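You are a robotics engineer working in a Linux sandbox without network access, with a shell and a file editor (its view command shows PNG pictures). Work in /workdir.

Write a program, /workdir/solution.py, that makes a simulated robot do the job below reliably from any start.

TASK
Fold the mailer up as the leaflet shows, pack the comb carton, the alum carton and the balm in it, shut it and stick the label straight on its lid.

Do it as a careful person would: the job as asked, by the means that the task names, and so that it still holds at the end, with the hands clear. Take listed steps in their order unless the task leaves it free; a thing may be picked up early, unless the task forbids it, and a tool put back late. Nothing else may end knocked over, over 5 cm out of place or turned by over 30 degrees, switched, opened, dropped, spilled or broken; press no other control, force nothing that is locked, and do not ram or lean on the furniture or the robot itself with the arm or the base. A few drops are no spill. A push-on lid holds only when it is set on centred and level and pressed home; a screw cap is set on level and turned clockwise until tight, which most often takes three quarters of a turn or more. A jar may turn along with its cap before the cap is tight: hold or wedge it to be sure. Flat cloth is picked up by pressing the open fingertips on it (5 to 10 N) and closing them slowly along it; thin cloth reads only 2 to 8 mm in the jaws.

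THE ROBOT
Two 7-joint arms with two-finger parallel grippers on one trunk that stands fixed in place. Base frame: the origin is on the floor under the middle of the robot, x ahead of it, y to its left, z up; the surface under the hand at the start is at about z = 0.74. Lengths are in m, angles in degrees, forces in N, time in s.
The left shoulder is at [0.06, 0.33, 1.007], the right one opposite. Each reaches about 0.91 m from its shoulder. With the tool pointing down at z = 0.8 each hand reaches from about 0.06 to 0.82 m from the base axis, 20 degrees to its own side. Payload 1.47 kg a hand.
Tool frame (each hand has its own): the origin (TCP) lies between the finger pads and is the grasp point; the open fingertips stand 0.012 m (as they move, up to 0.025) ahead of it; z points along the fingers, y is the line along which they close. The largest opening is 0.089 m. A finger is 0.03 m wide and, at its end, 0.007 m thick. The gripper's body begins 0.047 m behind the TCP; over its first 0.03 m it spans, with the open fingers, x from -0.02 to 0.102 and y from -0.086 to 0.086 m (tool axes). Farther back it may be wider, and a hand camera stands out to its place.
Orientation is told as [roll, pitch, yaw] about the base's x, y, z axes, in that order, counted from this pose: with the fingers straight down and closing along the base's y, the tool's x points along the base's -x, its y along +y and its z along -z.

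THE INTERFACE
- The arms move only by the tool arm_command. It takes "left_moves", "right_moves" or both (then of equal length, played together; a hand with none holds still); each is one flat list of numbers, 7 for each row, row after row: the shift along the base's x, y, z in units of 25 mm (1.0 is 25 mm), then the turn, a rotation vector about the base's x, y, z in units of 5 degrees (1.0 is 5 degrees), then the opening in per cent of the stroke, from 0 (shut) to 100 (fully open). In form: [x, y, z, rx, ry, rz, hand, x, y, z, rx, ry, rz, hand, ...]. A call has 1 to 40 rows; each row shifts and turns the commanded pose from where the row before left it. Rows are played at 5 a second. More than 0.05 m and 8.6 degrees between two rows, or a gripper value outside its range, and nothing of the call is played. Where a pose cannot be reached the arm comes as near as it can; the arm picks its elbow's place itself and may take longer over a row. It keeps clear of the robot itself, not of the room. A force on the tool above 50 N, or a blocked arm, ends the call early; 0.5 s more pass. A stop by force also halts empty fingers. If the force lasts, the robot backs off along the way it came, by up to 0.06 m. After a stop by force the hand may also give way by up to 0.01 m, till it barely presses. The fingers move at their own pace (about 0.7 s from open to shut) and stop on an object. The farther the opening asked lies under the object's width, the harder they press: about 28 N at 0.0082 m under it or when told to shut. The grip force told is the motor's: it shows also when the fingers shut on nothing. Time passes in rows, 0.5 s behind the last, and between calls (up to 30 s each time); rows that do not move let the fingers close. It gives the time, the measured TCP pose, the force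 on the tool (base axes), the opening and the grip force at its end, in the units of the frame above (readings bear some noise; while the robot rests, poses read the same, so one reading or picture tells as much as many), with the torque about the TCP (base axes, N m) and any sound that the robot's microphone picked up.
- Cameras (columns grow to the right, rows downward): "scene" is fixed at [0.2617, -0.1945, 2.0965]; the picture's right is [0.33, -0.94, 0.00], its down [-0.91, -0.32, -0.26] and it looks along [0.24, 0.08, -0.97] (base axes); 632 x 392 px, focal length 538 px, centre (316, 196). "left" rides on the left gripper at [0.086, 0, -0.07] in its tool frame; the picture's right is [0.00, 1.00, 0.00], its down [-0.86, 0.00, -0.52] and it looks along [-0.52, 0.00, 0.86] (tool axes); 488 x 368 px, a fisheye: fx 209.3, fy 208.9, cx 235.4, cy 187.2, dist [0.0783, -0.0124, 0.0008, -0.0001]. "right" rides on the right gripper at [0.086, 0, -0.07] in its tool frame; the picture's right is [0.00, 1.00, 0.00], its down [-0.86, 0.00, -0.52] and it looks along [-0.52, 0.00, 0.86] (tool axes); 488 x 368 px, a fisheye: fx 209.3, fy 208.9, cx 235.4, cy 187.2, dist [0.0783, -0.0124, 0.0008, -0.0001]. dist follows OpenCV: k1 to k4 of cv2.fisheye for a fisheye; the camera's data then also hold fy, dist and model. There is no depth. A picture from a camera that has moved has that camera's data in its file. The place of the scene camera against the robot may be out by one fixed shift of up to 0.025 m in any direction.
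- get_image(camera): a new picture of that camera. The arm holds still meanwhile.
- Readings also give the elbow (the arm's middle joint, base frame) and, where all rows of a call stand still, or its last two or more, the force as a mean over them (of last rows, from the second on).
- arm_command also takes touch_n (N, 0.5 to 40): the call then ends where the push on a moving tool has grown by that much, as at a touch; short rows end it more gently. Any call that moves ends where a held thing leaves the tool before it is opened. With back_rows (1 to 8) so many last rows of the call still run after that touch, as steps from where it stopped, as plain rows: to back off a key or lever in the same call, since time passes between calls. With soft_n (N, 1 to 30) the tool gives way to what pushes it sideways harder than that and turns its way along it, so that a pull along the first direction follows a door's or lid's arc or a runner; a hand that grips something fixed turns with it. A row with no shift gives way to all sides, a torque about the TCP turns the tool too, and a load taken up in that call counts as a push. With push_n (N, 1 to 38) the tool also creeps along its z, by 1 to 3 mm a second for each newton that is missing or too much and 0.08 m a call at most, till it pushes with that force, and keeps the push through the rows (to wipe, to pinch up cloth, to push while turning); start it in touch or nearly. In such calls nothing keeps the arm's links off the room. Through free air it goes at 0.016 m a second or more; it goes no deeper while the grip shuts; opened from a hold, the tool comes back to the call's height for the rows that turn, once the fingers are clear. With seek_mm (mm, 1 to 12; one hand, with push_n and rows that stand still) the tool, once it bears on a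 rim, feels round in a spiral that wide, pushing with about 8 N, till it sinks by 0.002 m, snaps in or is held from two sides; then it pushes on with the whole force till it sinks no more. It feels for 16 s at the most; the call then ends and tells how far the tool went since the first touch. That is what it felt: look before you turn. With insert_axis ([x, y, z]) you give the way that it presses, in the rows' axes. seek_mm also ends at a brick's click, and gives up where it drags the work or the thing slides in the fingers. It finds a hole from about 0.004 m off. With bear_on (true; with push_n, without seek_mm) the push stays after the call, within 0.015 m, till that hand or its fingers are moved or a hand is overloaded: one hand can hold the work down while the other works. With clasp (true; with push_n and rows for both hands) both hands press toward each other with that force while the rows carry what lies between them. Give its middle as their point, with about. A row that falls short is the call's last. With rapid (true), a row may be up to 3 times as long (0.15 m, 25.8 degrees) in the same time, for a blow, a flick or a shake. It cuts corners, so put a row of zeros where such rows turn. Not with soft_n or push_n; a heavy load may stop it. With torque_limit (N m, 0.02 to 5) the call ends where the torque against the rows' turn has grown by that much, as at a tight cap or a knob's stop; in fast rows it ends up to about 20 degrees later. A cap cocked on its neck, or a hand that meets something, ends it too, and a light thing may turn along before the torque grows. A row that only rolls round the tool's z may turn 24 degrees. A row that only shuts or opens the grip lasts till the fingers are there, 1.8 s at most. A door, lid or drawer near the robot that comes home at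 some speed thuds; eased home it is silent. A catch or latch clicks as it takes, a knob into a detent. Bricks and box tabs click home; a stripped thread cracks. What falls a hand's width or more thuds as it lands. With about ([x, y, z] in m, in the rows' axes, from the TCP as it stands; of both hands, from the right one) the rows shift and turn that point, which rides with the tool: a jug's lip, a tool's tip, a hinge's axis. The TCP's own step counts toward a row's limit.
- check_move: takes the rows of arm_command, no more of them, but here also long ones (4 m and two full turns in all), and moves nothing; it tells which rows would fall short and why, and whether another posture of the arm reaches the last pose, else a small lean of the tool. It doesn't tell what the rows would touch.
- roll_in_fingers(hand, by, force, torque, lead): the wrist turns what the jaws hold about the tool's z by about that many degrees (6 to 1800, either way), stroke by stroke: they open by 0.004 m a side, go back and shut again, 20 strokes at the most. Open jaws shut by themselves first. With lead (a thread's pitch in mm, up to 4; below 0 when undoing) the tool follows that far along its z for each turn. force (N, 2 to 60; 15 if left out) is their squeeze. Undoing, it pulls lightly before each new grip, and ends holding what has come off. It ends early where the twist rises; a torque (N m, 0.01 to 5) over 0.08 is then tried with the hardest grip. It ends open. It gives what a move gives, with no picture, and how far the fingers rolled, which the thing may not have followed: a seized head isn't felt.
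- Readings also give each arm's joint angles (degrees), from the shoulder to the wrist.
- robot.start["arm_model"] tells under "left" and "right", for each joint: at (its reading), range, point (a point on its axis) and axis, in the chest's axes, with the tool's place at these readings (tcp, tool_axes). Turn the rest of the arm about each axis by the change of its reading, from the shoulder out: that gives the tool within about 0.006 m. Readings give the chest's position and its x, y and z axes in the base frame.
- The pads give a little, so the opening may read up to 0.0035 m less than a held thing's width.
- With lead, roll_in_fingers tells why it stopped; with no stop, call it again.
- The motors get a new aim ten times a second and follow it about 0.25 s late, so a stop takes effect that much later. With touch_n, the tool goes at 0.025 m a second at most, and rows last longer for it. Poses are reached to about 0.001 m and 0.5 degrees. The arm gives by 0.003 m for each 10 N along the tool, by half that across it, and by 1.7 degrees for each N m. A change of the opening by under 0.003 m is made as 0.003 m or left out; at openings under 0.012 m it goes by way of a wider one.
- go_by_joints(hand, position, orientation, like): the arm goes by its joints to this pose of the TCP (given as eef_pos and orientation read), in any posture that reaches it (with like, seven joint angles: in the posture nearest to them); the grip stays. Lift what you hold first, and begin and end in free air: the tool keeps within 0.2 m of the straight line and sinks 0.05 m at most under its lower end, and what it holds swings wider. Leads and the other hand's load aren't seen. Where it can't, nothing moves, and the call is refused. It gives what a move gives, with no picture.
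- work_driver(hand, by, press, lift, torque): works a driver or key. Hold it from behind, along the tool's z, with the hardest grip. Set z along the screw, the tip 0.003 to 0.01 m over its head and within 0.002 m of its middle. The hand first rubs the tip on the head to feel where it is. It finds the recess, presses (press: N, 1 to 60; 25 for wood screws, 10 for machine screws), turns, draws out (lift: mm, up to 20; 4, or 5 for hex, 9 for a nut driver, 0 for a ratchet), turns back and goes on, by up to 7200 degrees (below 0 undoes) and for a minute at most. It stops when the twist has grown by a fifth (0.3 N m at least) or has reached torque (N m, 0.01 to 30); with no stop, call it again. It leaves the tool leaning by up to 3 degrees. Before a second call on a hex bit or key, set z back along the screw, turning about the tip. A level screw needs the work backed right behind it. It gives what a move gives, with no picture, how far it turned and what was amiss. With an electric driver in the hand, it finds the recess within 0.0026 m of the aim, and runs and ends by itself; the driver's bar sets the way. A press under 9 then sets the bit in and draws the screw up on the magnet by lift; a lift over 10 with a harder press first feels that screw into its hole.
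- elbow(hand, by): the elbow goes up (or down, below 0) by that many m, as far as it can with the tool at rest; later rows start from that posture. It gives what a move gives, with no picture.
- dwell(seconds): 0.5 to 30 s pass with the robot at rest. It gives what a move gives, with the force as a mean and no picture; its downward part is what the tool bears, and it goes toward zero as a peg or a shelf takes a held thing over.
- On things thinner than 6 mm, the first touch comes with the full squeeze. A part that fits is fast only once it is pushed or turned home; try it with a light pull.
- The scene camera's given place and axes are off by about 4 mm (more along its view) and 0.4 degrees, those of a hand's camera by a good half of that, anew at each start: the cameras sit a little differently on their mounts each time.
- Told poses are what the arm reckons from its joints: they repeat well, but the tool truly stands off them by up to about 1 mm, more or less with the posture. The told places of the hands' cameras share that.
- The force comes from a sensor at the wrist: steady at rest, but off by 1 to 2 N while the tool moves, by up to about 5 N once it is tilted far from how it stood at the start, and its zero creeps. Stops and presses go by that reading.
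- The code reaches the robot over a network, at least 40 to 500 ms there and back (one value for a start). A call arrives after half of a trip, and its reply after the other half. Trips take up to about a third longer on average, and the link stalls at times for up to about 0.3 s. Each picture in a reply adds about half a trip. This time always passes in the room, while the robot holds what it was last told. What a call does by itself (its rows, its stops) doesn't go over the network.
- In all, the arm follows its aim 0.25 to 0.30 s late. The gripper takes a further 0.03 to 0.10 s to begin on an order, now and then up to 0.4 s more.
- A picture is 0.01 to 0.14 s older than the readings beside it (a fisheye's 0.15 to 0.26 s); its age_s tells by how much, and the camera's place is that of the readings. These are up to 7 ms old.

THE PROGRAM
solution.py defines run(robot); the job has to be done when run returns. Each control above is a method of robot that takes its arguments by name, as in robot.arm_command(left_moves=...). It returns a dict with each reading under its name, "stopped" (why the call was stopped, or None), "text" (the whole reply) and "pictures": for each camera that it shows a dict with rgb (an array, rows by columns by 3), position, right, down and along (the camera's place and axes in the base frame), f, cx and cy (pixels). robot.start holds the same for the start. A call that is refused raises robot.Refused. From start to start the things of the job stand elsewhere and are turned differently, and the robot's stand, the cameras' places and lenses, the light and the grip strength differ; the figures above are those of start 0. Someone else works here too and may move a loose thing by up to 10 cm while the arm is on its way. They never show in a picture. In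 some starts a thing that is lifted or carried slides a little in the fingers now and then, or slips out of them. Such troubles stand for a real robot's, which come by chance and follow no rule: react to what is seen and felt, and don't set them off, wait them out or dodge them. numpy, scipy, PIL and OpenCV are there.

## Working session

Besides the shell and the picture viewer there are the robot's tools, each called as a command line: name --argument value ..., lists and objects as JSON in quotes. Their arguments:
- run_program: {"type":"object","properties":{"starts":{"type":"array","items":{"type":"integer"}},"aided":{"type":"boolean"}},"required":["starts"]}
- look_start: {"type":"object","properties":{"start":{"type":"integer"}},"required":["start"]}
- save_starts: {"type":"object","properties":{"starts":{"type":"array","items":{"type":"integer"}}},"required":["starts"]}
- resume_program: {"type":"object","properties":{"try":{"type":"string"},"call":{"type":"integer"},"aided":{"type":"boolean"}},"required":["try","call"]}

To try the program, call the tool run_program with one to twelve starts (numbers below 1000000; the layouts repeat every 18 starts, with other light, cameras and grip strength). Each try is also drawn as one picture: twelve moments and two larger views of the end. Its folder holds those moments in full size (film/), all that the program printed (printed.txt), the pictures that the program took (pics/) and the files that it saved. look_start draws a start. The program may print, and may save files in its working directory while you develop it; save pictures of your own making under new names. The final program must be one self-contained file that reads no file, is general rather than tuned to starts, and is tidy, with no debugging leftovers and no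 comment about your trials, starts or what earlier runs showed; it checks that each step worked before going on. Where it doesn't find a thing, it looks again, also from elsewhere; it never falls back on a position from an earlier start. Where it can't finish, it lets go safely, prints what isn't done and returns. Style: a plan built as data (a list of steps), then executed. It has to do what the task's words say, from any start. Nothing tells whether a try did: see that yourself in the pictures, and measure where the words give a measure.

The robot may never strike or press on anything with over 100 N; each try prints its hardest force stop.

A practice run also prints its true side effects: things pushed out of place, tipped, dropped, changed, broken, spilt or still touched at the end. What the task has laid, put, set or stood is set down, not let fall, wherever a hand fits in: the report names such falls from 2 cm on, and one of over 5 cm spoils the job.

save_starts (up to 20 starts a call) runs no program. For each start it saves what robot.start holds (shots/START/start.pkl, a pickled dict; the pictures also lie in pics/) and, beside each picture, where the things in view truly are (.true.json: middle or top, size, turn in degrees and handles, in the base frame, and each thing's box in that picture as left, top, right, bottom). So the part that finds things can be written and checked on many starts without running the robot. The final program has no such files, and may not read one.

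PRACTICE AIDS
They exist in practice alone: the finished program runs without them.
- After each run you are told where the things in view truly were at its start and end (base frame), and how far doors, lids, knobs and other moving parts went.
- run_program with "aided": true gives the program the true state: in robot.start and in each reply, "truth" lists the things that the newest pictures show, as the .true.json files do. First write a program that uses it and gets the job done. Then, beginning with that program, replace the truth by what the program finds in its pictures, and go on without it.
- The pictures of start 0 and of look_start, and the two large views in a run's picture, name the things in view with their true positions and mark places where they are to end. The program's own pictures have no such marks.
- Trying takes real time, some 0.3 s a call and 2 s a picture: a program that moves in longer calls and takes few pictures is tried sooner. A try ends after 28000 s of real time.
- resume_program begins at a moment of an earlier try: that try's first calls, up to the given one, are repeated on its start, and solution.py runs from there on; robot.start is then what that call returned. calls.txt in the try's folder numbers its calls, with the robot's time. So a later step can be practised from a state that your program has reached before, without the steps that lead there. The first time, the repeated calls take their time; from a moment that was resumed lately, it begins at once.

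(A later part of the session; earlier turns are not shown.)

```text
truly, at the start (base frame, m): mailer middle [0.312, -0.038, 0.741], turned -110.0 degrees; comb carton middle [0.552, 0.299, 0.748], turned -99.0 degrees; mailer inside top [0.315, -0.04, 0.743], turned -110.0 degrees; alum carton middle [0.346, 0.379, 0.748], turned -59.0 degrees; balm middle [0.348, 0.264, 0.748], turned -23.0 degrees; label middle [0.284, -0.361, 0.815], turned -81.0 degrees; mailer lid middle [0.453, -0.089, 0.741], turned to -0.0 degrees (shut 90.0, open 0.0); mailer tuck flap middle [0.519, -0.113, 0.741], turned to -0.0 degrees (shut 90.0, open 0.0); mailer back wall middle [0.383, -0.064, 0.741], turned to -0.0 degrees (shut 90.0, open 0.0); mailer right lid wing middle [0.419, -0.179, 0.741], turned to 0.0 degrees (shut 90.0, open 0.0); mailer left lid wing middle [0.484, 0.001, 0.741], turned to 0.0 degrees (shut 90.0, open 0.0); mailer right back ear middle [0.348, -0.156, 0.741], turned to 0.0 degrees (shut 90.0, open 0.0); mailer left back ear middle [0.415, 0.029, 0.741], turned to 0.0 degrees (shut 90.0, open 0.0); mailer right outer wall middle [0.272, -0.147, 0.741], turned to -0.0 degrees (shut 90.0, open 0.0); mailer left outer wall middle [0.351, 0.071, 0.741], turned to -0.0 degrees (shut 90.0, open 0.0); mailer left inner wall middle [0.375, 0.137, 0.741], turned to -0.0 degrees (shut 90.0, open 0.0)
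truly, at the end (base frame, m): mailer middle [0.41, -0.007, 0.741], turned -88.0 degrees; comb carton middle [0.552, 0.299, 0.748], turned -99.0 degrees; mailer inside top [0.414, -0.007, 0.743], turned -88.0 degrees; alum carton middle [0.346, 0.379, 0.748], turned -59.0 degrees; balm middle [0.348, 0.264, 0.748], turned -23.0 degrees; label middle [0.284, -0.361, 0.815], turned -81.0 degrees; mailer right inner wall middle [0.414, -0.121, 0.813], turned to 67.6 degrees (shut 90.0, open 0.0); mailer left lid wing middle [0.503, 0.092, 0.833], turned to 0.4 degrees (shut 90.0, open 0.0); mailer right wall top middle [0.415, -0.141, 0.787], turned to 24.3 degrees (shut 90.0, open 0.0); mailer right lid wing middle [0.511, -0.098, 0.833], turned to 0.6 degrees (shut 90.0, open 0.0); mailer left wall top middle [0.407, 0.073, 0.807], turned to 88.6 degrees (shut 90.0, open 0.0); mailer left outer wall middle [0.407, 0.077, 0.774], turned to 89.6 degrees (shut 90.0, open 0.0); mailer right outer wall middle [0.414, -0.115, 0.763], turned to 40.7 degrees (shut 90.0, open 0.0); mailer right front ear middle [0.388, -0.09, 0.772], turned to 84.0 degrees (shut 90.0, open 0.0); mailer left back ear middle [0.45, 0.075, 0.778], turned to 89.1 degrees (shut 90.0, open 0.0); mailer left inner wall middle [0.407, 0.069, 0.775], turned to 90.8 degrees (shut 90.0, open 0.0)
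truly, parts that move: mailer lid turns from 90 (shut) to 0 (open) degrees: -0 at the start, -0.8 to 12.2 on the way, -0.1 at the end; mailer tuck flap turns from 90 (shut) to 0 (open) degrees: -0 at the start, -0 to 1.2 on the way, 0.5 at the end; mailer back wall turns from 90 (shut) to 0 (open) degrees: -0 at the start, -0 to 138.1 on the way, 59.4 at the end; mailer right lid wing turns from 90 (shut) to 0 (open) degrees: 0 at the start, -0.6 to 3.5 on the way, 0.6 at the end; mailer left lid wing turns from 90 (shut) to 0 (open) degrees: 0 at the start, 0 to 0.7 on the way, 0.4 at the end; mailer right back ear turns from 90 (shut) to 0 (open) degrees: 0 at the start, -3.2 to 90.5 on the way, 76.5 at the end; mailer left back ear turns from 90 (shut) to 0 (open) degrees: 0 at the start, -3.2 to 90.1 on the way, 89.1 at the end; mailer right outer wall turns from 90 (shut) to 0 (open) degrees: -0 at the start, -14.3 to 90.6 on the way, 40.7 at the end

start 61: the program ran to its end; ended at 950 s after 634 calls; force stops 0; side effects: none; picture: runs/069_start61/film.png
truly, at the start (base frame, m): mailer middle [0.399, -0.021, 0.741], turned -120.0 degrees; comb carton middle [0.628, 0.251, 0.748], turned 45.0 degrees; mailer inside top [0.402, -0.023, 0.743], turned -120.0 degrees; alum carton middle [0.356, 0.33, 0.748], turned 1.0 degrees; balm middle [0.336, 0.213, 0.748], turned -115.0 degrees; label middle [0.398, -0.358, 0.815], turned -97.0 degrees; mailer right back ear middle [0.413, -0.144, 0.741], turned to 0.0 degrees (shut 90.0, open 0.0); mailer left inner wall middle [0.493, 0.14, 0.741], turned to -0.0 degrees (shut 90.0, open 0.0); mailer right lid wing middle [0.479, -0.179, 0.741], turned to 0.0 degrees (shut 90.0, open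 0.0); mailer back wall middle [0.465, -0.06, 0.741], turned to -0.0 degrees (shut 90.0, open 0.0); mailer right outer wall middle [0.34, -0.121, 0.741], turned to -0.0 degrees (shut 90.0, open 0.0); mailer lid middle [0.529, -0.097, 0.741], turned to -0.0 degrees (shut 90.0, open 0.0); mailer left wall top middle [0.476, 0.11, 0.741], turned to -0.0 degrees (shut 90.0, open 0.0); mailer right wall top middle [0.322, -0.152, 0.741], turned to -0.0 degrees (shut 90.0, open 0.0); mailer right inner wall middle [0.304, -0.182, 0.741], turned to -0.0 degrees (shut 90.0, open 0.0); mailer tuck flap middle [0.59, -0.133, 0.741], turned to -0.0 degrees (shut 90.0, open 0.0)
truly, at the end (base frame, m): mailer middle [0.482, -0.002, 0.741], turned -85.0 degrees; comb carton middle [0.628, 0.251, 0.748], turned 45.0 degrees; mailer inside top [0.486, -0.002, 0.743], turned -85.0 degrees; alum carton middle [0.356, 0.33, 0.748], turned 1.0 degrees; balm middle [0.431, 0.274, 0.748], turned -115.0 degrees; label middle [0.398, -0.358, 0.815], turned -97.0 degrees; mailer left inner wall middle [0.469, 0.156, 0.785], turned to 39.6 degrees (shut 90.0, open 0.0); mailer left lid wing middle [0.571, 0.101, 0.832], turned to 0.5 degrees (shut 90.0, open 0.0); mailer right inner wall middle [0.497, -0.182, 0.776], turned to 0.7 degrees (shut 90.0, open 0.0); mailer right lid wing middle [0.587, -0.089, 0.832], turned to 0.9 degrees (shut 90.0, open 0.0); mailer right wall top middle [0.494, -0.15, 0.764], turned to 0.7 degrees (shut 90.0, open 0.0); mailer right front ear middle [0.453, -0.089, 0.776], turned to 77.8 degrees (shut 90.0, open 0.0); mailer left wall top middle [0.47, 0.148, 0.752], turned to 33.2 degrees (shut 90.0, open 0.0); mailer left back ear middle [0.518, 0.086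, 0.777], turned to 75.6 degrees (shut 90.0, open 0.0); mailer left front ear middle [0.44, 0.072, 0.776], turned to 99.4 degrees (shut 90.0, open 0.0); mailer tuck flap middle [0.616, 0.009, 0.894], turned to 0.6 degrees (shut 90.0, open 0.0)
truly, parts that move: mailer right back ear turns from 90 (shut) to 0 (open) degrees: 0 at the start, -3.4 to 79.9 on the way, 75.6 at the end; mailer left inner wall turns from 90 (shut) to 0 (open) degrees: -0 at the start, -0 to 139.9 on the way, 39.6 at the end; mailer right lid wing turns from 90 (shut) to 0 (open) degrees: 0 at the start, 0 to 3.6 on the way, 0.9 at the end; mailer back wall turns from 90 (shut) to 0 (open) degrees: -0 at the start, -0 to 138.3 on the way, 59.3 at the end; mailer right outer wall turns from 90 (shut) to 0 (open) degrees: -0 at the start, -0 to 50.8 on the way, 18.9 at the end; mailer lid turns from 90 (shut) to 0 (open) degrees: -0 at the start, -0.9 to 12.5 on the way, -0.5 at the end; mailer left wall top turns from 90 (shut) to 0 (open) degrees: -0 at the start, -0.9 to 62.2 on the way, 33.2 at the end; mailer right wall top turns from 90 (shut) to 0 (open) degrees: -0 at the start, -0 to 1.6 on the way, 0.7 at the end

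start 62: the program ran to its end; ended at 1330 s after 693 calls; force stops 0; side effects: none; picture: runs/069_start62/film.png
truly, at the start (base frame, m): mailer middle [0.319, 0.104, 0.741], turned -110.0 degrees; comb carton middle [0.58, 0.261, 0.748], turned -121.0 degrees; mailer inside top [0.323, 0.102, 0.743], turned -110.0 degrees; alum carton middle [0.398, 0.35, 0.748], turned 32.0 degrees; balm middle [0.326, 0.436, 0.748], turned -137.0 degrees; label middle [0.326, -0.299, 0.815], turned -97.0 degrees; mailer right lid wing middle [0.428, -0.036, 0.741], turned to 0.0 degrees (shut 90.0, open 0.0); mailer lid middle [0.461, 0.053, 0.741], turned to -0.0 degrees (shut 90.0, open 0.0); mailer tuck flap middle [0.528, 0.03, 0.741], turned to -0.0 degrees (shut 90.0, open 0.0); mailer right back ear middle [0.356, -0.014, 0.741], turned to 0.0 degrees (shut 90.0, open 0.0); mailer back wall middle [0.391, 0.078, 0.741], turned to -0.0 degrees (shut 90.0, open 0.0); mailer left lid wing middle [0.492, 0.144, 0.741], turned to 0.0 degrees (shut 90.0, open 0.0); mailer leaflet middle [0.724, -0.038, 0.873], turned -106.0 degrees; mailer right outer wall middle [0.281, -0.006, 0.741], turned to -0.0 degrees (shut 90.0, open 0.0); mailer left back ear middle [0.422, 0.172, 0.741], turned to 0.0 degrees (shut 90.0, open 0.0); mailer right wall top middle [0.269, -0.039, 0.741], turned to -0.0 degrees (shut 90.0, open 0.0)
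truly, at the end (base frame, m): mailer middle [0.405, 0.05, 0.741], turned -91.0 degrees; comb carton middle [0.58, 0.261, 0.748], turned -121.0 degrees; mailer inside top [0.409, 0.05, 0.743], turned -91.0 degrees; alum carton middle [0.403, 0.362, 0.748], turned 32.0 degrees; balm middle [0.326, 0.436, 0.748], turned -137.0 degrees; label middle [0.326, -0.299, 0.815], turned -97.0 degrees; mailer right inner wall middle [0.402, -0.051, 0.819], turned to 66.5 degrees (shut 90.0, open 0.0); mailer right wall top middle [0.402, -0.075, 0.796], turned to 23.7 degrees (shut 90.0, open 0.0); mailer right lid wing middle [0.502, -0.048, 0.831], turned to 0.8 degrees (shut 90.0, open 0.0); mailer left lid wing middle [0.506, 0.143, 0.831], turned to 0.4 degrees (shut 90.0, open 0.0); mailer left wall top middle [0.407, 0.13, 0.807], turned to 86.2 degrees (shut 90.0, open 0.0); mailer right outer wall middle [0.402, -0.054, 0.767], turned to 51.5 degrees (shut 90.0, open 0.0); mailer right back ear middle [0.447, -0.035, 0.777], turned to 76.1 degrees (shut 90.0, open 0.0); mailer left outer wall middle [0.407, 0.134, 0.774], turned to 89.6 degrees (shut 90.0, open 0.0); mailer left inner wall middle [0.407, 0.126, 0.775], turned to 93.2 degrees (shut 90.0, open 0.0); mailer tuck flap middle [0.542, 0.047, 0.892], turned to 0.5 degrees (shut 90.0, open 0.0)
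truly, parts that move: mailer right lid wing turns from 90 (shut) to 0 (open) degrees: 0 at the start, -0.1 to 2.6 on the way, 0.8 at the end; mailer lid turns from 90 (shut) to 0 (open) degrees: -0 at the start, -0.8 to 12.4 on the way, -0.2 at the end; mailer tuck flap turns from 90 (shut) to 0 (open) degrees: -0 at the start, -0 to 1.2 on the way, 0.5 at the end; mailer right back ear turns from 90 (shut) to 0 (open) degrees: 0 at the start, -3.4 to 90.2 on the way, 76.1 at the end; mailer back wall turns from 90 (shut) to 0 (open) degrees: -0 at the start, -0 to 138.3 on the way, 58 at the end; mailer left lid wing turns from 90 (shut) to 0 (open) degrees: 0 at the start, -1.1 to 0.7 on the way, 0.4 at the end; mailer right outer wall turns from 90 (shut) to 0 (open) degrees: -0 at the start, -20.7 to 90.5 on the way, 51.5 at the end; mailer left back ear turns from 90 (shut) to 0 (open) degrees: 0 at the start, -3.4 to 90.7 on the way, 89.1 at the end

start 64: the program ran to its end; ended at 1155 s after 788 calls; force stops 0; side effects: none; picture: runs/069_start64/film.png
truly, at the start (base frame, m): mailer middle [0.411, 0.05, 0.741], turned -124.0 degrees; comb carton middle [0.536, 0.317, 0.748], turned 127.0 degrees; mailer inside top [0.414, 0.048, 0.743], turned -124.0 degrees; alum carton middle [0.423, 0.285, 0.748], turned 172.0 degrees; balm middle [0.515, 0.425, 0.748], turned -69.0 degrees; label middle [0.437, -0.317, 0.815], turned -96.0 degrees; mailer right outer wall middle [0.345, -0.046, 0.741], turned to -0.0 degrees (shut 90.0, open 0.0); mailer right back ear middle [0.416, -0.073, 0.741], turned to 0.0 degrees (shut 90.0, open 0.0); mailer right wall top middle [0.325, -0.075, 0.741], turned to -0.0 degrees (shut 90.0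, open 0.0); mailer back wall middle [0.474, 0.007, 0.741], turned to -0.0 degrees (shut 90.0, open 0.0); mailer right front ear middle [0.294, 0.01, 0.741], turned to -0.0 degrees (shut 90.0, open 0.0); mailer right inner wall middle [0.305, -0.104, 0.741], turned to -0.0 degrees (shut 90.0, open 0.0); mailer right lid wing middle [0.48, -0.112, 0.741], turned to 0.0 degrees (shut 90.0, open 0.0); mailer front wall middle [0.348, 0.093, 0.741], turned to 0.0 degrees (shut 90.0, open 0.0); mailer lid middle [0.535, -0.034, 0.741], turned to -0.0 degrees (shut 90.0, open 0.0); mailer left back ear middle [0.527, 0.09, 0.741], turned to 0.0 degrees (shut 90.0, open 0.0)
truly, at the end (base frame, m): comb carton middle [0.462, 0.153, 0.748], turned 88.0 degrees; label middle [0.473, -0.009, 0.806], turned -92.0 degrees; mailer right wall top middle [0.472, -0.069, 0.807], turned to 85.4 degrees (shut 90.0, open 0.0); mailer left wall top middle [0.479, 0.091, 0.807], turned to 84.0 degrees (shut 90.0, open 0.0); mailer right outer wall middle [0.471, -0.073, 0.774], turned to 89.6 degrees (shut 90.0, open 0.0); mailer left outer wall middle [0.479, 0.094, 0.774], turned to 89.6 degrees (shut 90.0, open 0.0); mailer right inner wall middle [0.472, -0.066, 0.775], turned to 93.9 degrees (shut 90.0, open 0.0); mailer left inner wall middle [0.478, 0.087, 0.776], turned to 95.3 degrees (shut 90.0, open 0.0); label feeder middle [0.498, -0.323, 0.777], turned -96.0 degrees; mailer lid middle [0.475, 0.011, 0.805], turned to 91.5 degrees (shut 90.0, open 0.0); mailer front wall middle [0.431, 0.013, 0.774], turned to 89.3 degrees (shut 90.0, open 0.0); mailer back wall middle [0.518, 0.009, 0.774], turned to 91.1 degrees (shut 90.0, open 0.0); mailer leaflet middle [0.767, 0.094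, 0.873], turned -84.0 degrees
truly, parts that move: mailer right outer wall turns from 90 (shut) to 0 (open) degrees: -0 at the start, -0 to 90.4 on the way, 89.6 at the end; mailer right back ear turns from 90 (shut) to 0 (open) degrees: 0 at the start, -3.6 to 90 on the way, 89.3 at the end; mailer right wall top turns from 90 (shut) to 0 (open) degrees: -0 at the start, -0 to 99.6 on the way, 85.4 at the end; mailer back wall turns from 90 (shut) to 0 (open) degrees: -0 at the start, -0 to 138.4 on the way, 91.1 at the end; mailer right front ear turns from 90 (shut) to 0 (open) degrees: -0 at the start, -1 to 90.1 on the way, 89.3 at the end; mailer right inner wall turns from 90 (shut) to 0 (open) degrees: -0 at the start, -0 to 109.6 on the way, 93.9 at the end; mailer right lid wing turns from 90 (shut) to 0 (open) degrees: 0 at the start, -0.1 to 172 on the way, 92.9 at the end; mailer front wall turns from 90 (shut) to 0 (open) degrees: 0 at the start, 0 to 91.2 on the way, 89.3 at the end

start 65: the program ran to its end; ended at 1253 s after 816 calls; force stops 0; side effects: none; picture: runs/069_start65/film.png
truly, at the start (base frame, m): mailer middle [0.451, 0.084, 0.741], turned -123.0 degrees; comb carton middle [0.668, 0.305, 0.748], turned -42.0 degrees; mailer inside top [0.454, 0.082, 0.743], turned -123.0 degrees; alum carton middle [0.35, 0.235, 0.748], turned -125.0 degrees; balm middle [0.452, 0.289, 0.748], turned 87.0 degrees; label middle [0.548, -0.282, 0.815], turned -63.0 degrees; mailer right back ear middle [0.459, -0.039, 0.741], turned to 0.0 degrees (shut 90.0, open 0.0); mailer right lid wing middle [0.524, -0.077, 0.741], turned to 0.0 degrees (shut 90.0, open 0.0); mailer right outer wall middle [0.387, -0.013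, 0.741], turned to -0.0 degrees (shut 90.0, open 0.0); mailer right wall top middle [0.368, -0.043, 0.741], turned to -0.0 degrees (shut 90.0, open 0.0); mailer back wall middle [0.514, 0.043, 0.741], turned to -0.0 degrees (shut 90.0, open 0.0); mailer right inner wall middle [0.349, -0.072, 0.741], turned to -0.0 degrees (shut 90.0, open 0.0); mailer lid middle [0.577, 0.002, 0.741], turned to -0.0 degrees (shut 90.0, open 0.0); mailer right front ear middle [0.335, 0.042, 0.741], turned to -0.0 degrees (shut 90.0, open 0.0); mailer tuck flap middle [0.636, -0.036, 0.741], turned to -0.0 degrees (shut 90.0, open 0.0); mailer front wall middle [0.387, 0.125, 0.741], turned to -0.0 degrees (shut 90.0, open 0.0)
truly, at the end (base frame, m): label middle [0.465, 0.028, 0.806], turned -88.0 degrees; mailer right wall top middle [0.468, -0.032, 0.807], turned to 85.8 degrees (shut 90.0, open 0.0); mailer left wall top middle [0.462, 0.128, 0.807], turned to 81.9 degrees (shut 90.0, open 0.0); mailer right outer wall middle [0.468, -0.036, 0.774], turned to 89.6 degrees (shut 90.0, open 0.0); mailer left outer wall middle [0.462, 0.131, 0.774], turned to 89.6 degrees (shut 90.0, open 0.0); mailer right inner wall middle [0.468, -0.028, 0.775], turned to 93.5 degrees (shut 90.0, open 0.0); mailer left inner wall middle [0.462, 0.124, 0.776], turned to 97.4 degrees (shut 90.0, open 0.0); mailer lid middle [0.465, 0.048, 0.805], turned to 91.5 degrees (shut 90.0, open 0.0); label feeder middle [0.602, -0.254, 0.777], turned -63.0 degrees; mailer front wall middle [0.421, 0.046, 0.774], turned to 89.3 degrees (shut 90.0, open 0.0)
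truly, parts that move: mailer right back ear turns from 90 (shut) to 0 (open) degrees: 0 at the start, -3.3 to 90 on the way, 89.3 at the end; mailer right lid wing turns from 90 (shut) to 0 (open) degrees: 0 at the start, -0.8 to 172 on the way, 101.2 at the end; mailer right outer wall turns from 90 (shut) to 0 (open) degrees: -0 at the start, -0.4 to 90.4 on the way, 89.6 at the end; mailer right wall top turns from 90 (shut) to 0 (open) degrees: -0 at the start, -0 to 99.8 on the way, 85.8 at the end; mailer back wall turns from 90 (shut) to 0 (open) degrees: -0 at the start, -0 to 138.1 on the way, 91.1 at the end; mailer right inner wall turns from 90 (shut) to 0 (open) degrees: -0 at the start, -0 to 109.5 on the way, 93.5 at the end; mailer lid turns from 90 (shut) to 0 (open) degrees: -0 at the start, -0.9 to 91.5 on the way, 91.5 at the end; mailer right front ear turns from 90 (shut) to 0 (open) degrees: -0 at the start, -1 to 90.2 on the way, 89.3 at the end

start 67: the program ran to its end; ended at 726 s after 523 calls; force stops 0; side effects: none; picture: runs/069_start67/film.png
truly, at the start (base frame, m): mailer middle [0.323, -0.003, 0.741], turned -81.0 degrees; comb carton middle [0.577, 0.231, 0.748], turned 171.0 degrees; mailer inside top [0.327, -0.002, 0.743], turned -81.0 degrees; alum carton middle [0.445, 0.254, 0.748], turned 113.0 degrees; balm middle [0.414, 0.345, 0.748], turned -167.0 degrees; label middle [0.398, -0.394, 0.815], turned -54.0 degrees; mailer right back ear middle [0.411, -0.089, 0.741], turned to 0.0 degrees (shut 90.0, open 0.0); mailer right outer wall middle [0.34, -0.118, 0.741], turned to -0.0 degrees (shut 90.0, open 0.0); mailer right wall top middle [0.346, -0.153, 0.741], turned to -0.0 degrees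 (shut 90.0, open 0.0); mailer back wall middle [0.399, 0.008, 0.741], turned to -0.0 degrees (shut 90.0, open 0.0); mailer right lid wing middle [0.485, -0.075, 0.741], turned to 0.0 degrees (shut 90.0, open 0.0); mailer right inner wall middle [0.351, -0.188, 0.741], turned to -0.0 degrees (shut 90.0, open 0.0); mailer right front ear middle [0.264, -0.111, 0.741], turned to -0.0 degrees (shut 90.0, open 0.0); mailer lid middle [0.472, 0.019, 0.741], turned to -0.0 degrees (shut 90.0, open 0.0); mailer front wall middle [0.248, -0.014, 0.741], turned to -0.0 degrees (shut 90.0, open 0.0); mailer left inner wall middle [0.296, 0.182, 0.741], turned to -0.0 degrees (shut 90.0, open 0.0)
truly, at the end (base frame, m): mailer middle [0.426, -0.029, 0.778], turned -96.0 degrees; comb carton middle [0.596, 0.267, 0.748], turned 172.0 degrees; alum carton middle [0.477, 0.274, 0.748], turned 112.0 degrees; balm middle [0.414, 0.345, 0.748], turned -167.0 degrees; label middle [0.398, -0.394, 0.815], turned -54.0 degrees; mailer front wall middle [0.419, -0.028, 0.842], turned to 64.6 degrees (shut 90.0, open 0.0); mailer right front ear middle [0.425, -0.113, 0.831], turned to 75.7 degrees (shut 90.0, open 0.0); mailer left front ear middle [0.443, 0.052, 0.831], turned to 82.8 degrees (shut 90.0, open 0.0); mailer right outer wall middle [0.414, -0.144, 0.778], turned to 0.1 degrees (shut 90.0, open 0.0); mailer right wall top middle [0.41, -0.18, 0.778], turned to -0.0 degrees (shut 90.0, open 0.0); mailer right back ear middle [0.472, -0.119, 0.76], turned to 75.6 degrees (shut 90.0, open 0.0); mailer right inner wall middle [0.406, -0.214, 0.778], turned to -0.0 degrees (shut 90.0, open 0.0); mailer left inner wall middle [0.447, 0.157, 0.779], turned to 0.5 degrees (shut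 90.0, open 0.0); mailer back wall middle [0.483, -0.035, 0.742], turned to 56.5 degrees (shut 90.0, open 0.0); mailer left outer wall middle [0.439, 0.087, 0.778], turned to 0.1 degrees (shut 90.0, open 0.0); mailer left back ear middle [0.49, 0.049, 0.76], turned to 76.0 degrees (shut 90.0, open 0.0)
truly, parts that move: mailer right back ear turns from 90 (shut) to 0 (open) degrees: 0 at the start, -2.8 to 76.6 on the way, 75.6 at the end; mailer right outer wall turns from 90 (shut) to 0 (open) degrees: -0 at the start, -0 to 5.1 on the way, 0.1 at the end; mailer right wall top turns from 90 (shut) to 0 (open) degrees: -0 at the start, -0 to -0 on the way, -0 at the end; mailer back wall turns from 90 (shut) to 0 (open) degrees: -0 at the start, -0 to 137.7 on the way, 56.5 at the end; mailer right lid wing turns from 90 (shut) to 0 (open) degrees: 0 at the start, -0.1 to 3.1 on the way, 1.2 at the end; mailer right inner wall turns from 90 (shut) to 0 (open) degrees: -0 at the start, -0 to -0 on the way, -0 at the end; mailer right front ear turns from 90 (shut) to 0 (open) degrees: -0 at the start, -1 to 78.9 on the way, 75.7 at the end; mailer lid turns from 90 (shut) to 0 (open) degrees: -0 at the start, -0.9 to 12.8 on the way, -0.1 at the end
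```

```bash
cd /workdir/runs; for s in 54 55 56 57 67; do echo "=== $s"; sed -n '/<11 fold_front_ear/,/<13 roll_side/p' 069_start$s/log.txt | grep -v "^     [lr[]\|pushed\|heard\|NEED" | sed 's/ err \[[^]]*\]//; s/stopped in//; s/; the comm.*//; s/PRINT Trying to roll and lock//; s/ [lr][fb]e=[-0-9]*\/[-0-9]*//g' | cut -c1-150 | head -46; done
```

```text
=== 54
  438 <11 fold_front_ear @407 [465,3,-92]
INJECT tilt 20
  445 tilted   [465,3,-92] fw=79/91 low=2/0 row=7/0 tilt14
  446 raised   [465,3,-92] fw=90/91 low=31/0 lwt=9/0 liw=8/0 row=1/0
  447 rolled 140 R[2,0,4] [465,3,-92] low=90/0 lwt=35/0 liw=12/0
  448 rolled 185 R[1,0,3] [465,3,-92] low=90/0 lwt=80/0 liw=10/0
  452 pinched 9.6 L[2,1,-2] R[0,-1,4] [465,3,-92] low=90/0 lwt=70/0 liw=110/0
  469 <12 roll_side @438 [465,2,-92] lwt=84/86 liw=96/94
  479 look 257/0 [466,1,-92]
INJECT tilt 32
  491 tilted  L[0,1,4] [467,0,-92] row=5/0 rwt=3/0 riw=2/0 tilt16
  492 raised  L[-1,1,4] [467,0,-92] row=48/0 rwt=7/0 riw=6/0
  493 rolled 140 L[-2,0,5] [467,0,-92] row=90/0 rwt=32/0 riw=13/0
  494 rolled 185 L[-2,0,4] [467,0,-92] row=89/0 rwt=82/0 riw=10/0
  498 pinched 9.1 L[3,0,4] R[-3,0,-2] [467,0,-92] row=90/0 rwt=71/0 riw=109/0
  517 <13 roll_side @469 [468,1,-92] riw=96/94
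=== 55
  458 <11 fold_front_ear @423 [410,13,-91]
INJECT tilt 26
  465 tilted  L[-5,1,2] R[7,-1,-1] [410,13,-91] fw=82/90 low=-11/0 lwt=14/0 liw=16/0 row=6/0 tilt11
  466 raised  L[-2,1,3] R[5,-2,4] [410,13,-91] fw=90/90 low=-0/0 lwt=12/0 liw=61/0 row=1/0
  467 rolled 140 L[-1,1,4] R[1,-1,3] [410,13,-91] low=65/0 lwt=14/0 liw=89/0
  468 rolled 185 L[1,2,6] R[1,-1,3] [410,13,-91] low=84/0 lwt=12/0 liw=90/0
  472 pinched 29.9 L[10,2,1] R[-8,-1,1] [410,13,-91] low=91/0 lwt=31/0 liw=133/0
  476 pinched 29.9 L[8,2,6] R[-3,-1,2] [410,13,-91] low=90/0 lwt=71/0 liw=105/0
  480 pinched 33.8 L[-1,0,12] R[3,0,2] [410,13,-91] low=90/0 lwt=62/0 liw=118/0
  484 pinched 41.0 L[-1,0,15] R[-2,-1,2] [410,13,-91] low=91/0 lwt=70/0 liw=103/0
 the left side: the side wall did not roll together.
   stop 489  row 3 (right hand): the force on the tool passed its limit at 59 N (the reading
  497 look 41/107 [410,13,-91] fw=66/74 bw=55/59 low=51/0 lwt=38/0 liw=78/0 row=10/0 tilt55
  505 look 5/133 [410,13,-91] fw=74/74 bw=54/59 liw=78/0 tilt44
 the left side: the mailer does not look as expected.
  512 look 28/164 [410,13,-91] fw=68/74 low=51/0 lwt=38/0 liw=78/0 tilt54
  517 look 23/130 [410,13,-91] fw=68/74 bw=54/59 liw=78/0 tilt54
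 the left side: the mailer does not look as expected.
  524 look 25/168 [410,13,-91] fw=68/74 low=51/0 lwt=38/0 liw=78/0 tilt54
  529 look 21/135 [410,13,-91] fw=68/74 bw=54/59 liw=78/0 tilt54
 the left side: the mailer does not look as expected.
  536 look 26/165 [410,13,-91] fw=68/74 low=51/0 lwt=38/0 liw=78/0 tilt54
  541 look 23/134 [410,13,-91] fw=68/74 bw=54/59 liw=78/0 tilt54
 the left side: the mailer does not look as expected.
  548 look 26/168 [410,13,-91] fw=68/74 low=51/0 lwt=38/0 liw=78/0 tilt54
  548 <12 roll_side @458 [410,13,-91] fw=68/74 low=51/0 lwt=38/0 liw=78/0 tilt54
FAILED 12 roll and lock the left side
wall 00:39 01:14 cpu 201
=== 56
  416 <11 fold_front_ear @387 [407,91,-90]
INJECT tilt 32
  423 tilted  L[-3,2,0] R[3,-1,0] [407,91,-90] fw=79/89 low=6/0 lwt=9/0 liw=8/0 tilt11
  424 raised  R[4,0,5] [407,91,-90] fw=90/89 low=2/0 lwt=23/0 liw=43/0 tilt2
  425 rolled 140 L[-1,2,3] R[0,0,3] [407,91,-90] low=73/0 lwt=23/0 liw=52/0
  426 rolled 185 R[0,0,3] [407,91,-90] low=90/0 lwt=31/0 liw=66/0
  430 pinched 9.2 L[9,1,-6] R[-9,0,6] [407,91,-90] low=90/0 lwt=58/0 liw=122/0
 the left side: the tab did not click home.
  455 look 321/3 [409,83,-90] low=49/48 lwt=34/18 liw=75/2
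  460 look 225/5 [409,83,-90] fw=72/73 liw=75/3
  469 look 170/0 [410,81,-89] fw=90/90
  473 tilted   [410,81,-89] fw=76/90 bw=59/60 lwt=34/19 liw=75/3 row=7/0 tilt18
  474 raised   [410,81,-89] fw=90/90 lwt=34/19 liw=75/3 row=1/0
  475 rolled 140  [410,81,-89] lwt=36/19 liw=82/3
  476 rolled 185 L[-2,1,4] R[3,0,0] [410,81,-89] low=60/49 lwt=38/19 liw=81/3
  480 pinched 33.2  [410,81,-89] low=38/49 lwt=36/19 liw=87/3
  484 pinched 32.800000000000004  [410,81,-89] low=40/49 lwt=37/19 liw=86/3 tilt2
  488 pinched 35.6 L[-3,2,6] R[3,1,1] [410,81,-89] lwt=38/19 liw=86/3
  492 pinched 41.2 L[-10,-3,21] R[4,0,-1] [410,81,-89] lwt=40/19 liw=84/3
 the left side: the side wall did not roll together.
   stop 498 stopped (left hand): the held thing left the tool
  509 look 251/23 [422,89,-92] lwt=22/18 liw=23/2
  514 look 177/11 [425,91,-92] fw=72/73 row=26/0
  523 look 121/6 [427,89,-92] fw=89/90 row=18/0
  527 tilted   [427,89,-92] fw=73/90 low=2/56 liw=23/3 row=20/0 tilt20
  528 raised  R[2,-1,4] [427,89,-92] fw=89/90 low=2/56 liw=23/3 row=19/0
  529 rolled 140 R[1,0,4] [427,89,-92] low=2/56 liw=23/3 row=19/0
  530 rolled 185 R[1,-1,4] [427,89,-92] low=2/56 liw=23/3 row=19/0
  534 pinched 3.2 L[1,0,-4] R[-1,-1,4] [427,89,-92] low=2/56 liw=23/3 row=20/0
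 the left side: the side wall did not roll together.
  547 look 302/8 [425,89,-92] lwt=22/45 liw=23/-0
  552 look 230/0 [426,89,-91] fw=72/73 row=20/0
  562 look 173/0 [428,88,-91] fw=89/90 row=21/0
  566 tilted   [428,88,-91] fw=72/90 lwt=23/45 liw=24/-0 row=21/0 tilt20
  567 raised   [428,88,-91] fw=89/90 low=11/1 lwt=31/45 liw=40/-0 row=21/0
  568 rolled 140  [428,88,-91] low=4/1 lwt=30/45 liw=37/-0 row=21/0
  569 rolled 185  [428,88,-91] lwt=30/45 liw=37/-0 row=21/0
  573 pinched 2.8 L[0,1,-3] [428,88,-91] lwt=30/45 liw=37/-0 row=21/0
 the left side: the side wall did not roll together.
  586 look 291/11 [428,87,-91] liw=37/1
  591 look 203/14 [429,87,-91] fw=72/73 row=21/0
  599 look 156/1 [430,87,-91] fw=89/89 row=21/0
  603 tilted   [430,87,-91] fw=73/89 low=4/18 liw=40/4 row=21/0 tilt20
  604 raised  R[0,0,3] [430,87,-91] fw=89/89 low=7/18 liw=42/4 row=21/0
  605 rolled 140 R[1,0,4] [430,87,-91] low=4/18 liw=37/4 row=21/0
  606 rolled 185 R[1,-1,4] [430,87,-91] low=4/18 liw=37/4 row=21/0
=== 57
  412 <11 fold_front_ear @383 [420,87,-92]
INJECT tilt 38
  419 tilted  L[-5,1,2] R[5,-2,0] [420,87,-92] fw=82/90 lwt=13/0 liw=13/0 tilt9
  420 raised  L[-9,-2,13] R[12,-3,6] [420,87,-92] fw=90/90 lwt=1/0 liw=59/0
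  421 rolled 140  [420,87,-92] liw=59/0
  422 rolled 185  [420,87,-92] liw=59/0
  426 pinched 3.3 L[4,0,-4] R[-4,-1,4] [420,87,-92] fw=88/90 liw=32/0 tilt2
 the left side: the side wall did not roll together.
  439 look 339/0 [421,85,-91] liw=32/0
  444 look 271/1 [421,84,-91] fw=72/72
  453 look 205/0 [420,84,-91] fw=90/90
  457 tilted   [420,84,-91] fw=77/90 bw=60/61 lwt=-0/30 liw=32/0 row=7/0 tilt17
  458 raised  R[0,0,3] [420,84,-91] fw=89/90 low=13/-1 lwt=7/30 liw=54/0 row=1/0
  459 rolled 140 R[1,0,4] [420,84,-91] low=78/-1 lwt=9/30 liw=63/0
  460 rolled 185 R[2,0,4] [420,84,-91] low=90/-1 lwt=13/30 liw=84/0
  464 pinched 9.299999999999999 L[4,2,-6] R[-4,-2,5] [420,84,-91] low=90/-1 lwt=58/30 liw=122/0 tilt2
 the left side: the tab did not click home.
  491 look 303/0 [419,83,-90] low=50/50 lwt=36/56 liw=77/51
  496 look 226/0 [419,83,-90] fw=72/73 liw=77/52
  504 look 166/0 [419,83,-90] fw=90/90
  511 pinched 9.299999999999999 L[3,0,-5] R[-4,0,4] [419,83,-90] low=90/50 lwt=58/56 liw=121/51
 the left side: the tab did not click home.
  539 look 298/0 [419,82,-89] low=50/51 lwt=38/56 liw=77/51
  544 look 221/0 [419,82,-89] fw=72/73 liw=77/52
  553 look 158/0 [419,83,-90] fw=90/90
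  560 pinched 9.299999999999999 L[3,1,-6] R[-4,-1,5] [419,83,-90] low=90/51 lwt=58/56 liw=121/51
 the left side: the tab did not click home.
  588 look 296/0 [420,82,-89] low=50/51 lwt=38/56 liw=77/51
  593 look 216/0 [420,82,-89] fw=72/72 liw=77/52
  600 look 154/0 [419,82,-89] fw=89/89
  607 pinched 9.299999999999999 L[5,0,-4] R[-6,0,3] [419,82,-89] low=90/51 lwt=58/56 liw=121/51
 the left side: the tab did not click home.
  635 look 292/0 [419,78,-88] low=50/51 lwt=39/57 liw=77/52
  635 <12 roll_side @412 [419,78,-88] lwt=39/57 liw=77/52
FAILED 12 roll and lock the left side
wall 00:40 01:17 cpu 105
=== 67
  416 <11 fold_front_ear @387 [451,9,-89]
INJECT tilt 38
  423 tilted   [451,9,-89] fw=80/90 bw=59/59 tilt10
  424 raised  R[0,0,2] [451,9,-89] fw=90/90
  425 rolled 140 R[0,0,3] [451,9,-89]
  426 rolled 185 R[0,0,3] [451,9,-89]
  430 pinched 2.9 L[3,1,-3] R[-3,0,4] [451,9,-89]
 the left side: the side wall did not roll together.
  443 look 339/0 [453,7,-89]
  448 look 247/1 [453,8,-89] fw=72/73
  458 look 195/0 [455,6,-89] fw=89/90
   stop 461  row 4 (right hand): the held thing left the tool
 the left side: the load slipped from the fingers.
  473 look 122/0 [208,117,90] fw=65/74 tilt57
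  480 look 77/0 [206,117,90] fw=65/87 tilt57
 the left side: the fingers missed the front wall.
  491 look 116/1 [207,117,90] fw=65/74 tilt57
  496 look 82/0 [206,117,90] fw=65/87 tilt57
 the left side: the fingers missed the front wall.
  507 look 116/1 [207,118,90] fw=65/74 tilt57
  512 look 81/0 [206,118,90] fw=65/88 tilt57
 the left side: the fingers missed the front wall.
  523 look 115/1 [207,118,90] fw=65/74 tilt57
  523 <12 roll_side @416 [207,118,90] fw=65/74 bw=56/58 tilt57
FAILED 12 roll and lock the left side
wall 00:39 01:03 cpu 94
```

```bash
cd /workdir/runs; for s in 58 59 60 61 62 64 65; do echo "=== $s"; sed -n '/<11 fold_front_ear/,/<13 roll_side/p' 069_start$s/log.txt | grep -v "^     [lr[]\|pushed\|heard\|NEED\|rolled 185" | awk '/ look /{if(p)next} {p=($0~/ look /); print}' | sed 's/ err \[[^]]*\]//; s/stopped in//; s/; the comm.*//; s/PRINT Trying to roll and lock//; s/ [lr][fb]e=[-0-9]*\/[-0-9]*//g; s/ [fb]w=[-0-9]*\/[-0-9]*//g; s/\[[34][0-9][0-9],[-0-9]*,-[89][0-9]\]//; s/  */ /g' | cut -c1-120 | head -32; done
```

```text
=== 58
 401 <11 fold_front_ear @372 
INJECT tilt 44
 408 tilted row=4/0 tilt8
 409 raised R[1,0,2] row=1/0
 410 rolled 140 
 415 pinched 2.8 L[1,0,-4] R[-1,-1,4] 
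 the left side: the side wall did not roll together.
 428 look 374/0 
 445 tilted row=7/0 tilt17
 446 raised R[1,0,4] low=31/-1 lwt=10/-1 liw=9/-1 row=1/0
 447 rolled 140 R[1,0,4] low=90/-1 lwt=37/-1 liw=13/-1
 452 pinched 9.2 L[-1,0,-3] R[2,-1,4] low=90/-1 lwt=71/-1 liw=109/-1
 470 look 184/0 lwt=89/86 liw=90/94
 470 <12 roll_side @401 
 480 look 267/0 
INJECT tilt 20
 491 tilted L[0,0,4] tilt18
 492 raised L[-2,-1,6] row=49/0 rwt=7/0 riw=6/0
 493 rolled 140 L[-1,-1,6] row=90/0 rwt=33/0 riw=13/0
 498 pinched 9.2 L[1,0,4] row=90/0 rwt=70/0 riw=110/0
 517 <13 roll_side @470 rwt=84/86 riw=95/94
=== 59
 409 <11 fold_front_ear @379 
INJECT tilt 50
 416 tilted row=4/0 tilt7
 417 raised R[0,-1,3] row=1/0
 418 rolled 140 R[0,-1,3] 
 423 pinched 3.1 L[1,0,-3] R[0,-1,4] 
 the left side: the side wall did not roll together.
 441 look 238/1 
 454 tilted [500,104,-89] row=7/0 tilt17
 455 raised R[1,-1,4] [500,104,-89] low=31/0 lwt=9/-0 liw=8/-0 row=1/0
 456 rolled 140 R[1,-1,4] [500,104,-89] low=90/0 lwt=33/-0 liw=13/-0
 461 pinched 9.2 L[2,-1,-2] R[-2,0,3] [500,104,-89] low=90/0 lwt=71/-0 liw=109/-0
 480 <12 roll_side @409 [500,103,-89] liw=97/94
INJECT tilt 26
 501 tilted L[0,0,4] [501,103,-89] row=4/0 rwt=2/0 riw=2/0 tilt17
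 502 raised L[-1,-1,6] [501,103,-89] row=50/0 rwt=7/0 riw=6/0
 503 rolled 140 L[-1,0,5] [501,103,-89] row=90/0 rwt=34/0 riw=13/0
 508 pinched 9.2 L[2,0,5] R[-1,0,-4] [501,103,-89] row=90/0 rwt=71/0 riw=110/0
 528 <13 roll_side @480 [501,103,-89] rwt=86/86 riw=94/94
=== 60
 358 <11 fold_front_ear @327 
INJECT tilt 35
 stop 365 row 3 (right hand): the held thing left the tool
 the left side: the load slipped from the fingers.
 377 look 363/0 
 396 tilted row=7/0 tilt17
 397 raised R[1,0,4] low=32/1 lwt=8/-1 liw=8/-1 row=1/0
 398 rolled 140 R[2,-1,5] low=90/1 lwt=34/-1 liw=13/-1
 403 pinched 9.2 L[0,0,-3] R[-1,0,4] low=90/1 lwt=70/-1 liw=110/-1
 423 look 178/0 lwt=90/86 liw=90/94
 423 <12 roll_side @358 
INJECT tilt 41
 445 tilted L[-4,1,4] R[4,0,3] row=-14/0 rwt=20/0 riw=27/0 tilt12
 446 raised L[-4,0,4] row=17/0 rwt=22/0 riw=55/0
 447 rolled 140 L[-2,0,4] R[2,1,4] row=66/0 rwt=25/0 riw=71/0
 452 pinched 34.0 L[5,0,1] R[-3,1,4] row=89/0 rwt=79/0 riw=90/0
 456 pinched 30.0 L[2,-2,3] R[1,0,6] row=90/0 rwt=69/0 riw=107/0
 460 pinched 34.0 L[-3,-1,5] R[6,2,9] row=90/0 rwt=70/0 riw=110/0
 464 pinched 40.0 L[-3,-1,3] R[6,2,11] row=91/0 rwt=70/0 riw=105/0
 stop 467 row 4 (right hand): the held thing left the tool
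 the right side: the side wall did not roll together.
 480 look 255/0 row=52/52 rwt=48/45 riw=65/0
 499 tilted L[1,-1,4] riw=65/1 tilt22
 500 raised L[-1,-1,5] riw=65/1
 501 rolled 140 L[-1,0,6] riw=66/1
 506 pinched 34.4 L[7,1,1] R[-4,-1,7] row=48/51 rwt=40/46 riw=80/1
 510 pinched 30.0 L[-1,0,5] R[0,1,2] row=36/51 rwt=49/46 riw=75/1
 514 pinched 32.800000000000004 L[0,0,4] R[1,0,8] row=38/51 riw=75/1
 518 pinched 34.4 L[-2,0,4] R[6,-2,18] row=39/51 riw=74/1
 the right side: the side wall did not roll together.
 stop 522 row 2 (right hand): the held thing left the tool
 534 look 257/0 row=51/51 rwt=29/46 riw=28/1
=== 61
 403 <11 fold_front_ear @369 
INJECT tilt 41
 410 tilted L[-6,1,1] R[7,-1,-1] low=-11/0 lwt=14/0 liw=14/0 row=4/0 tilt7
 411 raised L[-11,-3,14] R[14,-5,9] low=-0/0 lwt=1/0 liw=58/0 row=1/0
 412 rolled 140 R[1,0,4] liw=58/0
 417 pinched 2.8 L[3,-1,-4] R[-2,0,4] liw=33/0
 the left side: the side wall did not roll together.
 430 look 345/0 liw=33/1
 449 tilted lwt=0/32 liw=33/1 row=8/0 tilt17
 450 raised R[2,0,5] low=13/-1 lwt=8/32 liw=56/1 row=1/0
 451 rolled 140 R[1,0,5] low=80/-1 lwt=10/32 liw=62/1
 456 pinched 9.2 L[1,1,-4] R[-2,-1,4] low=90/-1 lwt=58/32 liw=121/1
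 the left side: the tab did not click home.
 484 look 305/6 low=41/41 lwt=35/30 liw=76/0
 502 tilted liw=76/1 row=7/0 tilt17
 503 raised R[1,-2,6] liw=76/1 row=1/0
 504 rolled 140 R[1,-1,4] liw=81/1
 509 pinched 33.6 R[0,-1,4] low=38/42 liw=87/1
 513 pinched 31.6 L[-1,-2,1] R[1,0,5] low=40/42 liw=86/1 tilt3
 517 pinched 36.0 L[-3,0,6] R[1,0,4] liw=86/1
 521 pinched 37.6 L[-6,-1,13] R[3,0,4] liw=85/1
 the left side: the side wall did not roll together.
 stop 526 row 3 (left hand): the held thing left the tool
 537 look 247/12 lwt=26/18 liw=24/3 row=23/0
 556 tilted low=10/23 liw=27/5 row=21/0 tilt20
 557 raised R[1,0,3] low=14/23 lwt=29/20 liw=30/5 row=21/0
 558 rolled 140 R[1,0,4] low=22/23 lwt=46/20 liw=78/5 row=20/0
 563 pinched 34.0 L[0,3,4] R[1,-1,4] low=39/23 lwt=48/20 liw=79/5 row=20/0
 567 pinched 30.4 R[2,-1,4] low=34/23 lwt=48/20 liw=80/5 row=20/0
 571 pinched 30.4 L[0,2,5] R[1,-1,3] low=34/23 lwt=50/20 liw=79/5 row=20/0
 575 pinched 0.0 R[0,-1,2] low=7/23 lwt=33/20 liw=40/5 row=20/0
 the left side: the side wall did not roll together.
=== 62
 377 <11 fold_front_ear @347 
INJECT tilt 29
 384 tilted L[-5,1,1] R[4,-1,-1] low=4/0 lwt=13/0 liw=12/0 tilt10
 385 raised L[-2,1,2] R[4,0,6] low=1/0 lwt=21/0 liw=48/0
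 386 rolled 140 L[-1,0,4] R[2,1,4] low=77/0 lwt=20/0 liw=52/0
 391 pinched 37.699999999999996 L[0,-1,7] R[-3,0,2] low=90/0 lwt=76/0 liw=94/0
 395 pinched 34.0 L[0,2,-2] R[1,-2,3] low=90/0 lwt=70/0 liw=110/0
 399 pinched 40.5 L[-2,2,0] R[3,-1,3] low=90/0 lwt=68/0 liw=112/0
 403 pinched 44.0 L[-5,2,-2] R[6,-1,3] low=90/0 lwt=71/0 liw=109/0
 the left side: the side wall did not roll together.
 439 pinched 9.700000000000001 L[-1,0,-5] R[1,-1,5] lwt=81/86
 451 look 150/0 liw=93/94
 451 <12 roll_side @377 lwt=86/86
INJECT tilt 47
 472 tilted L[-4,-1,0] R[3,1,2] row=-21/0 rwt=21/0 riw=32/0 tilt11
 473 raised L[-1,-1,3] row=0/0 rwt=5/0 riw=21/0
 474 rolled 140 L[0,-1,3] riw=21/0
 479 pinched 2.8 L[-2,-1,4] R[2,1,-5] row=-2/0
 the right side: the side wall did not roll together.
 492 look 294/0 riw=21/3
 509 tilted L[1,0,3] row=-5/9 riw=21/4 tilt23
 510 raised L[-4,-1,7] row=33/9 rwt=14/4 riw=37/4
 511 rolled 140 L[-2,-1,7] row=85/9 rwt=16/4 riw=44/4
 516 pinched 9.2 L[1,-1,5] R[-2,1,-4] row=90/9 rwt=58/4 riw=122/4
 the right side: the tab did not click home.
 543 look 278/2 row=50/50 rwt=34/17 riw=75/2
 559 tilted rwt=34/19 riw=75/3 tilt22
 560 raised L[-1,0,4] rwt=34/19 riw=75/3
 561 rolled 140 L[-1,-1,5] rwt=36/19 riw=79/3
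 566 pinched 34.4 L[3,0,3] R[-2,1,2] row=42/50 rwt=34/19 riw=88/3
 570 pinched 30.0 L[-2,-2,4] row=38/50 rwt=36/19 riw=88/3
 574 pinched 30.0 L[-1,0,2] R[1,-1,10] row=39/50 rwt=35/19 riw=89/3
=== 64
 357 <11 fold_front_ear @328 
INJECT tilt 47
 364 tilted row=3/0 tilt8
 365 raised row=1/0
 366 rolled 140 
 stop 370 row 1 (right hand): the held thing left the tool
 372 pinched 2.7 R[0,-1,4] tilt2
 the left side: the side wall did not roll together.
 385 look 340/0 
 402 tilted row=7/0 tilt17
 403 raised R[1,-1,4] low=32/1 lwt=9/-0 liw=8/-1 row=1/0
 404 rolled 140 R[0,0,4] low=90/1 lwt=35/-0 liw=13/-1
 409 pinched 9.1 R[0,0,4] low=90/1 lwt=70/-0 liw=110/-1
 427 look 178/0 
 427 <12 roll_side @357 lwt=84/86 liw=95/94
INJECT tilt 29
 449 tilted L[0,1,2] row=4/0 rwt=2/0 tilt17
 450 raised L[-2,0,5] row=49/0 rwt=7/0 riw=6/0
 451 rolled 140 L[-1,0,5] row=90/0 rwt=33/0 riw=14/0
 456 pinched 9.1 L[2,0,4] R[-3,1,-3] row=90/0 rwt=71/0 riw=110/0
 472 <13 roll_side @427 rwt=85/86 riw=94/94
=== 65
 385 <11 fold_front_ear @354 
INJECT tilt 23
 392 tilted low=3/0 row=6/0 tilt13
 393 raised low=31/0 lwt=9/0 liw=8/0 row=1/0
 394 rolled 140 low=90/0 lwt=32/0 liw=13/0
 399 pinched 9.2 L[4,0,-1] R[-4,0,1] low=90/0 lwt=71/0 liw=109/0
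 417 <12 roll_side @385 liw=98/94
INJECT tilt 53
 440 tilted L[0,1,3] tilt12
 441 raised L[-2,-1,6] 
 442 rolled 140 L[0,0,5] 
 447 pinched 3.1 L[1,0,4] R[-1,1,-5] 
 the right side: the side wall did not roll together.
 460 look 310/0 
 476 tilted tilt22
 477 raised L[-1,0,4] row=50/1 rwt=7/0 riw=6/0
 478 rolled 140 L[0,0,3] row=90/1 rwt=36/0 riw=13/0
 483 pinched 9.2 L[2,-1,3] R[-2,1,-3] row=90/1 rwt=71/0 riw=110/0
 502 look 191/3 riw=94/94
 502 <13 roll_side @417 rwt=86/86
```

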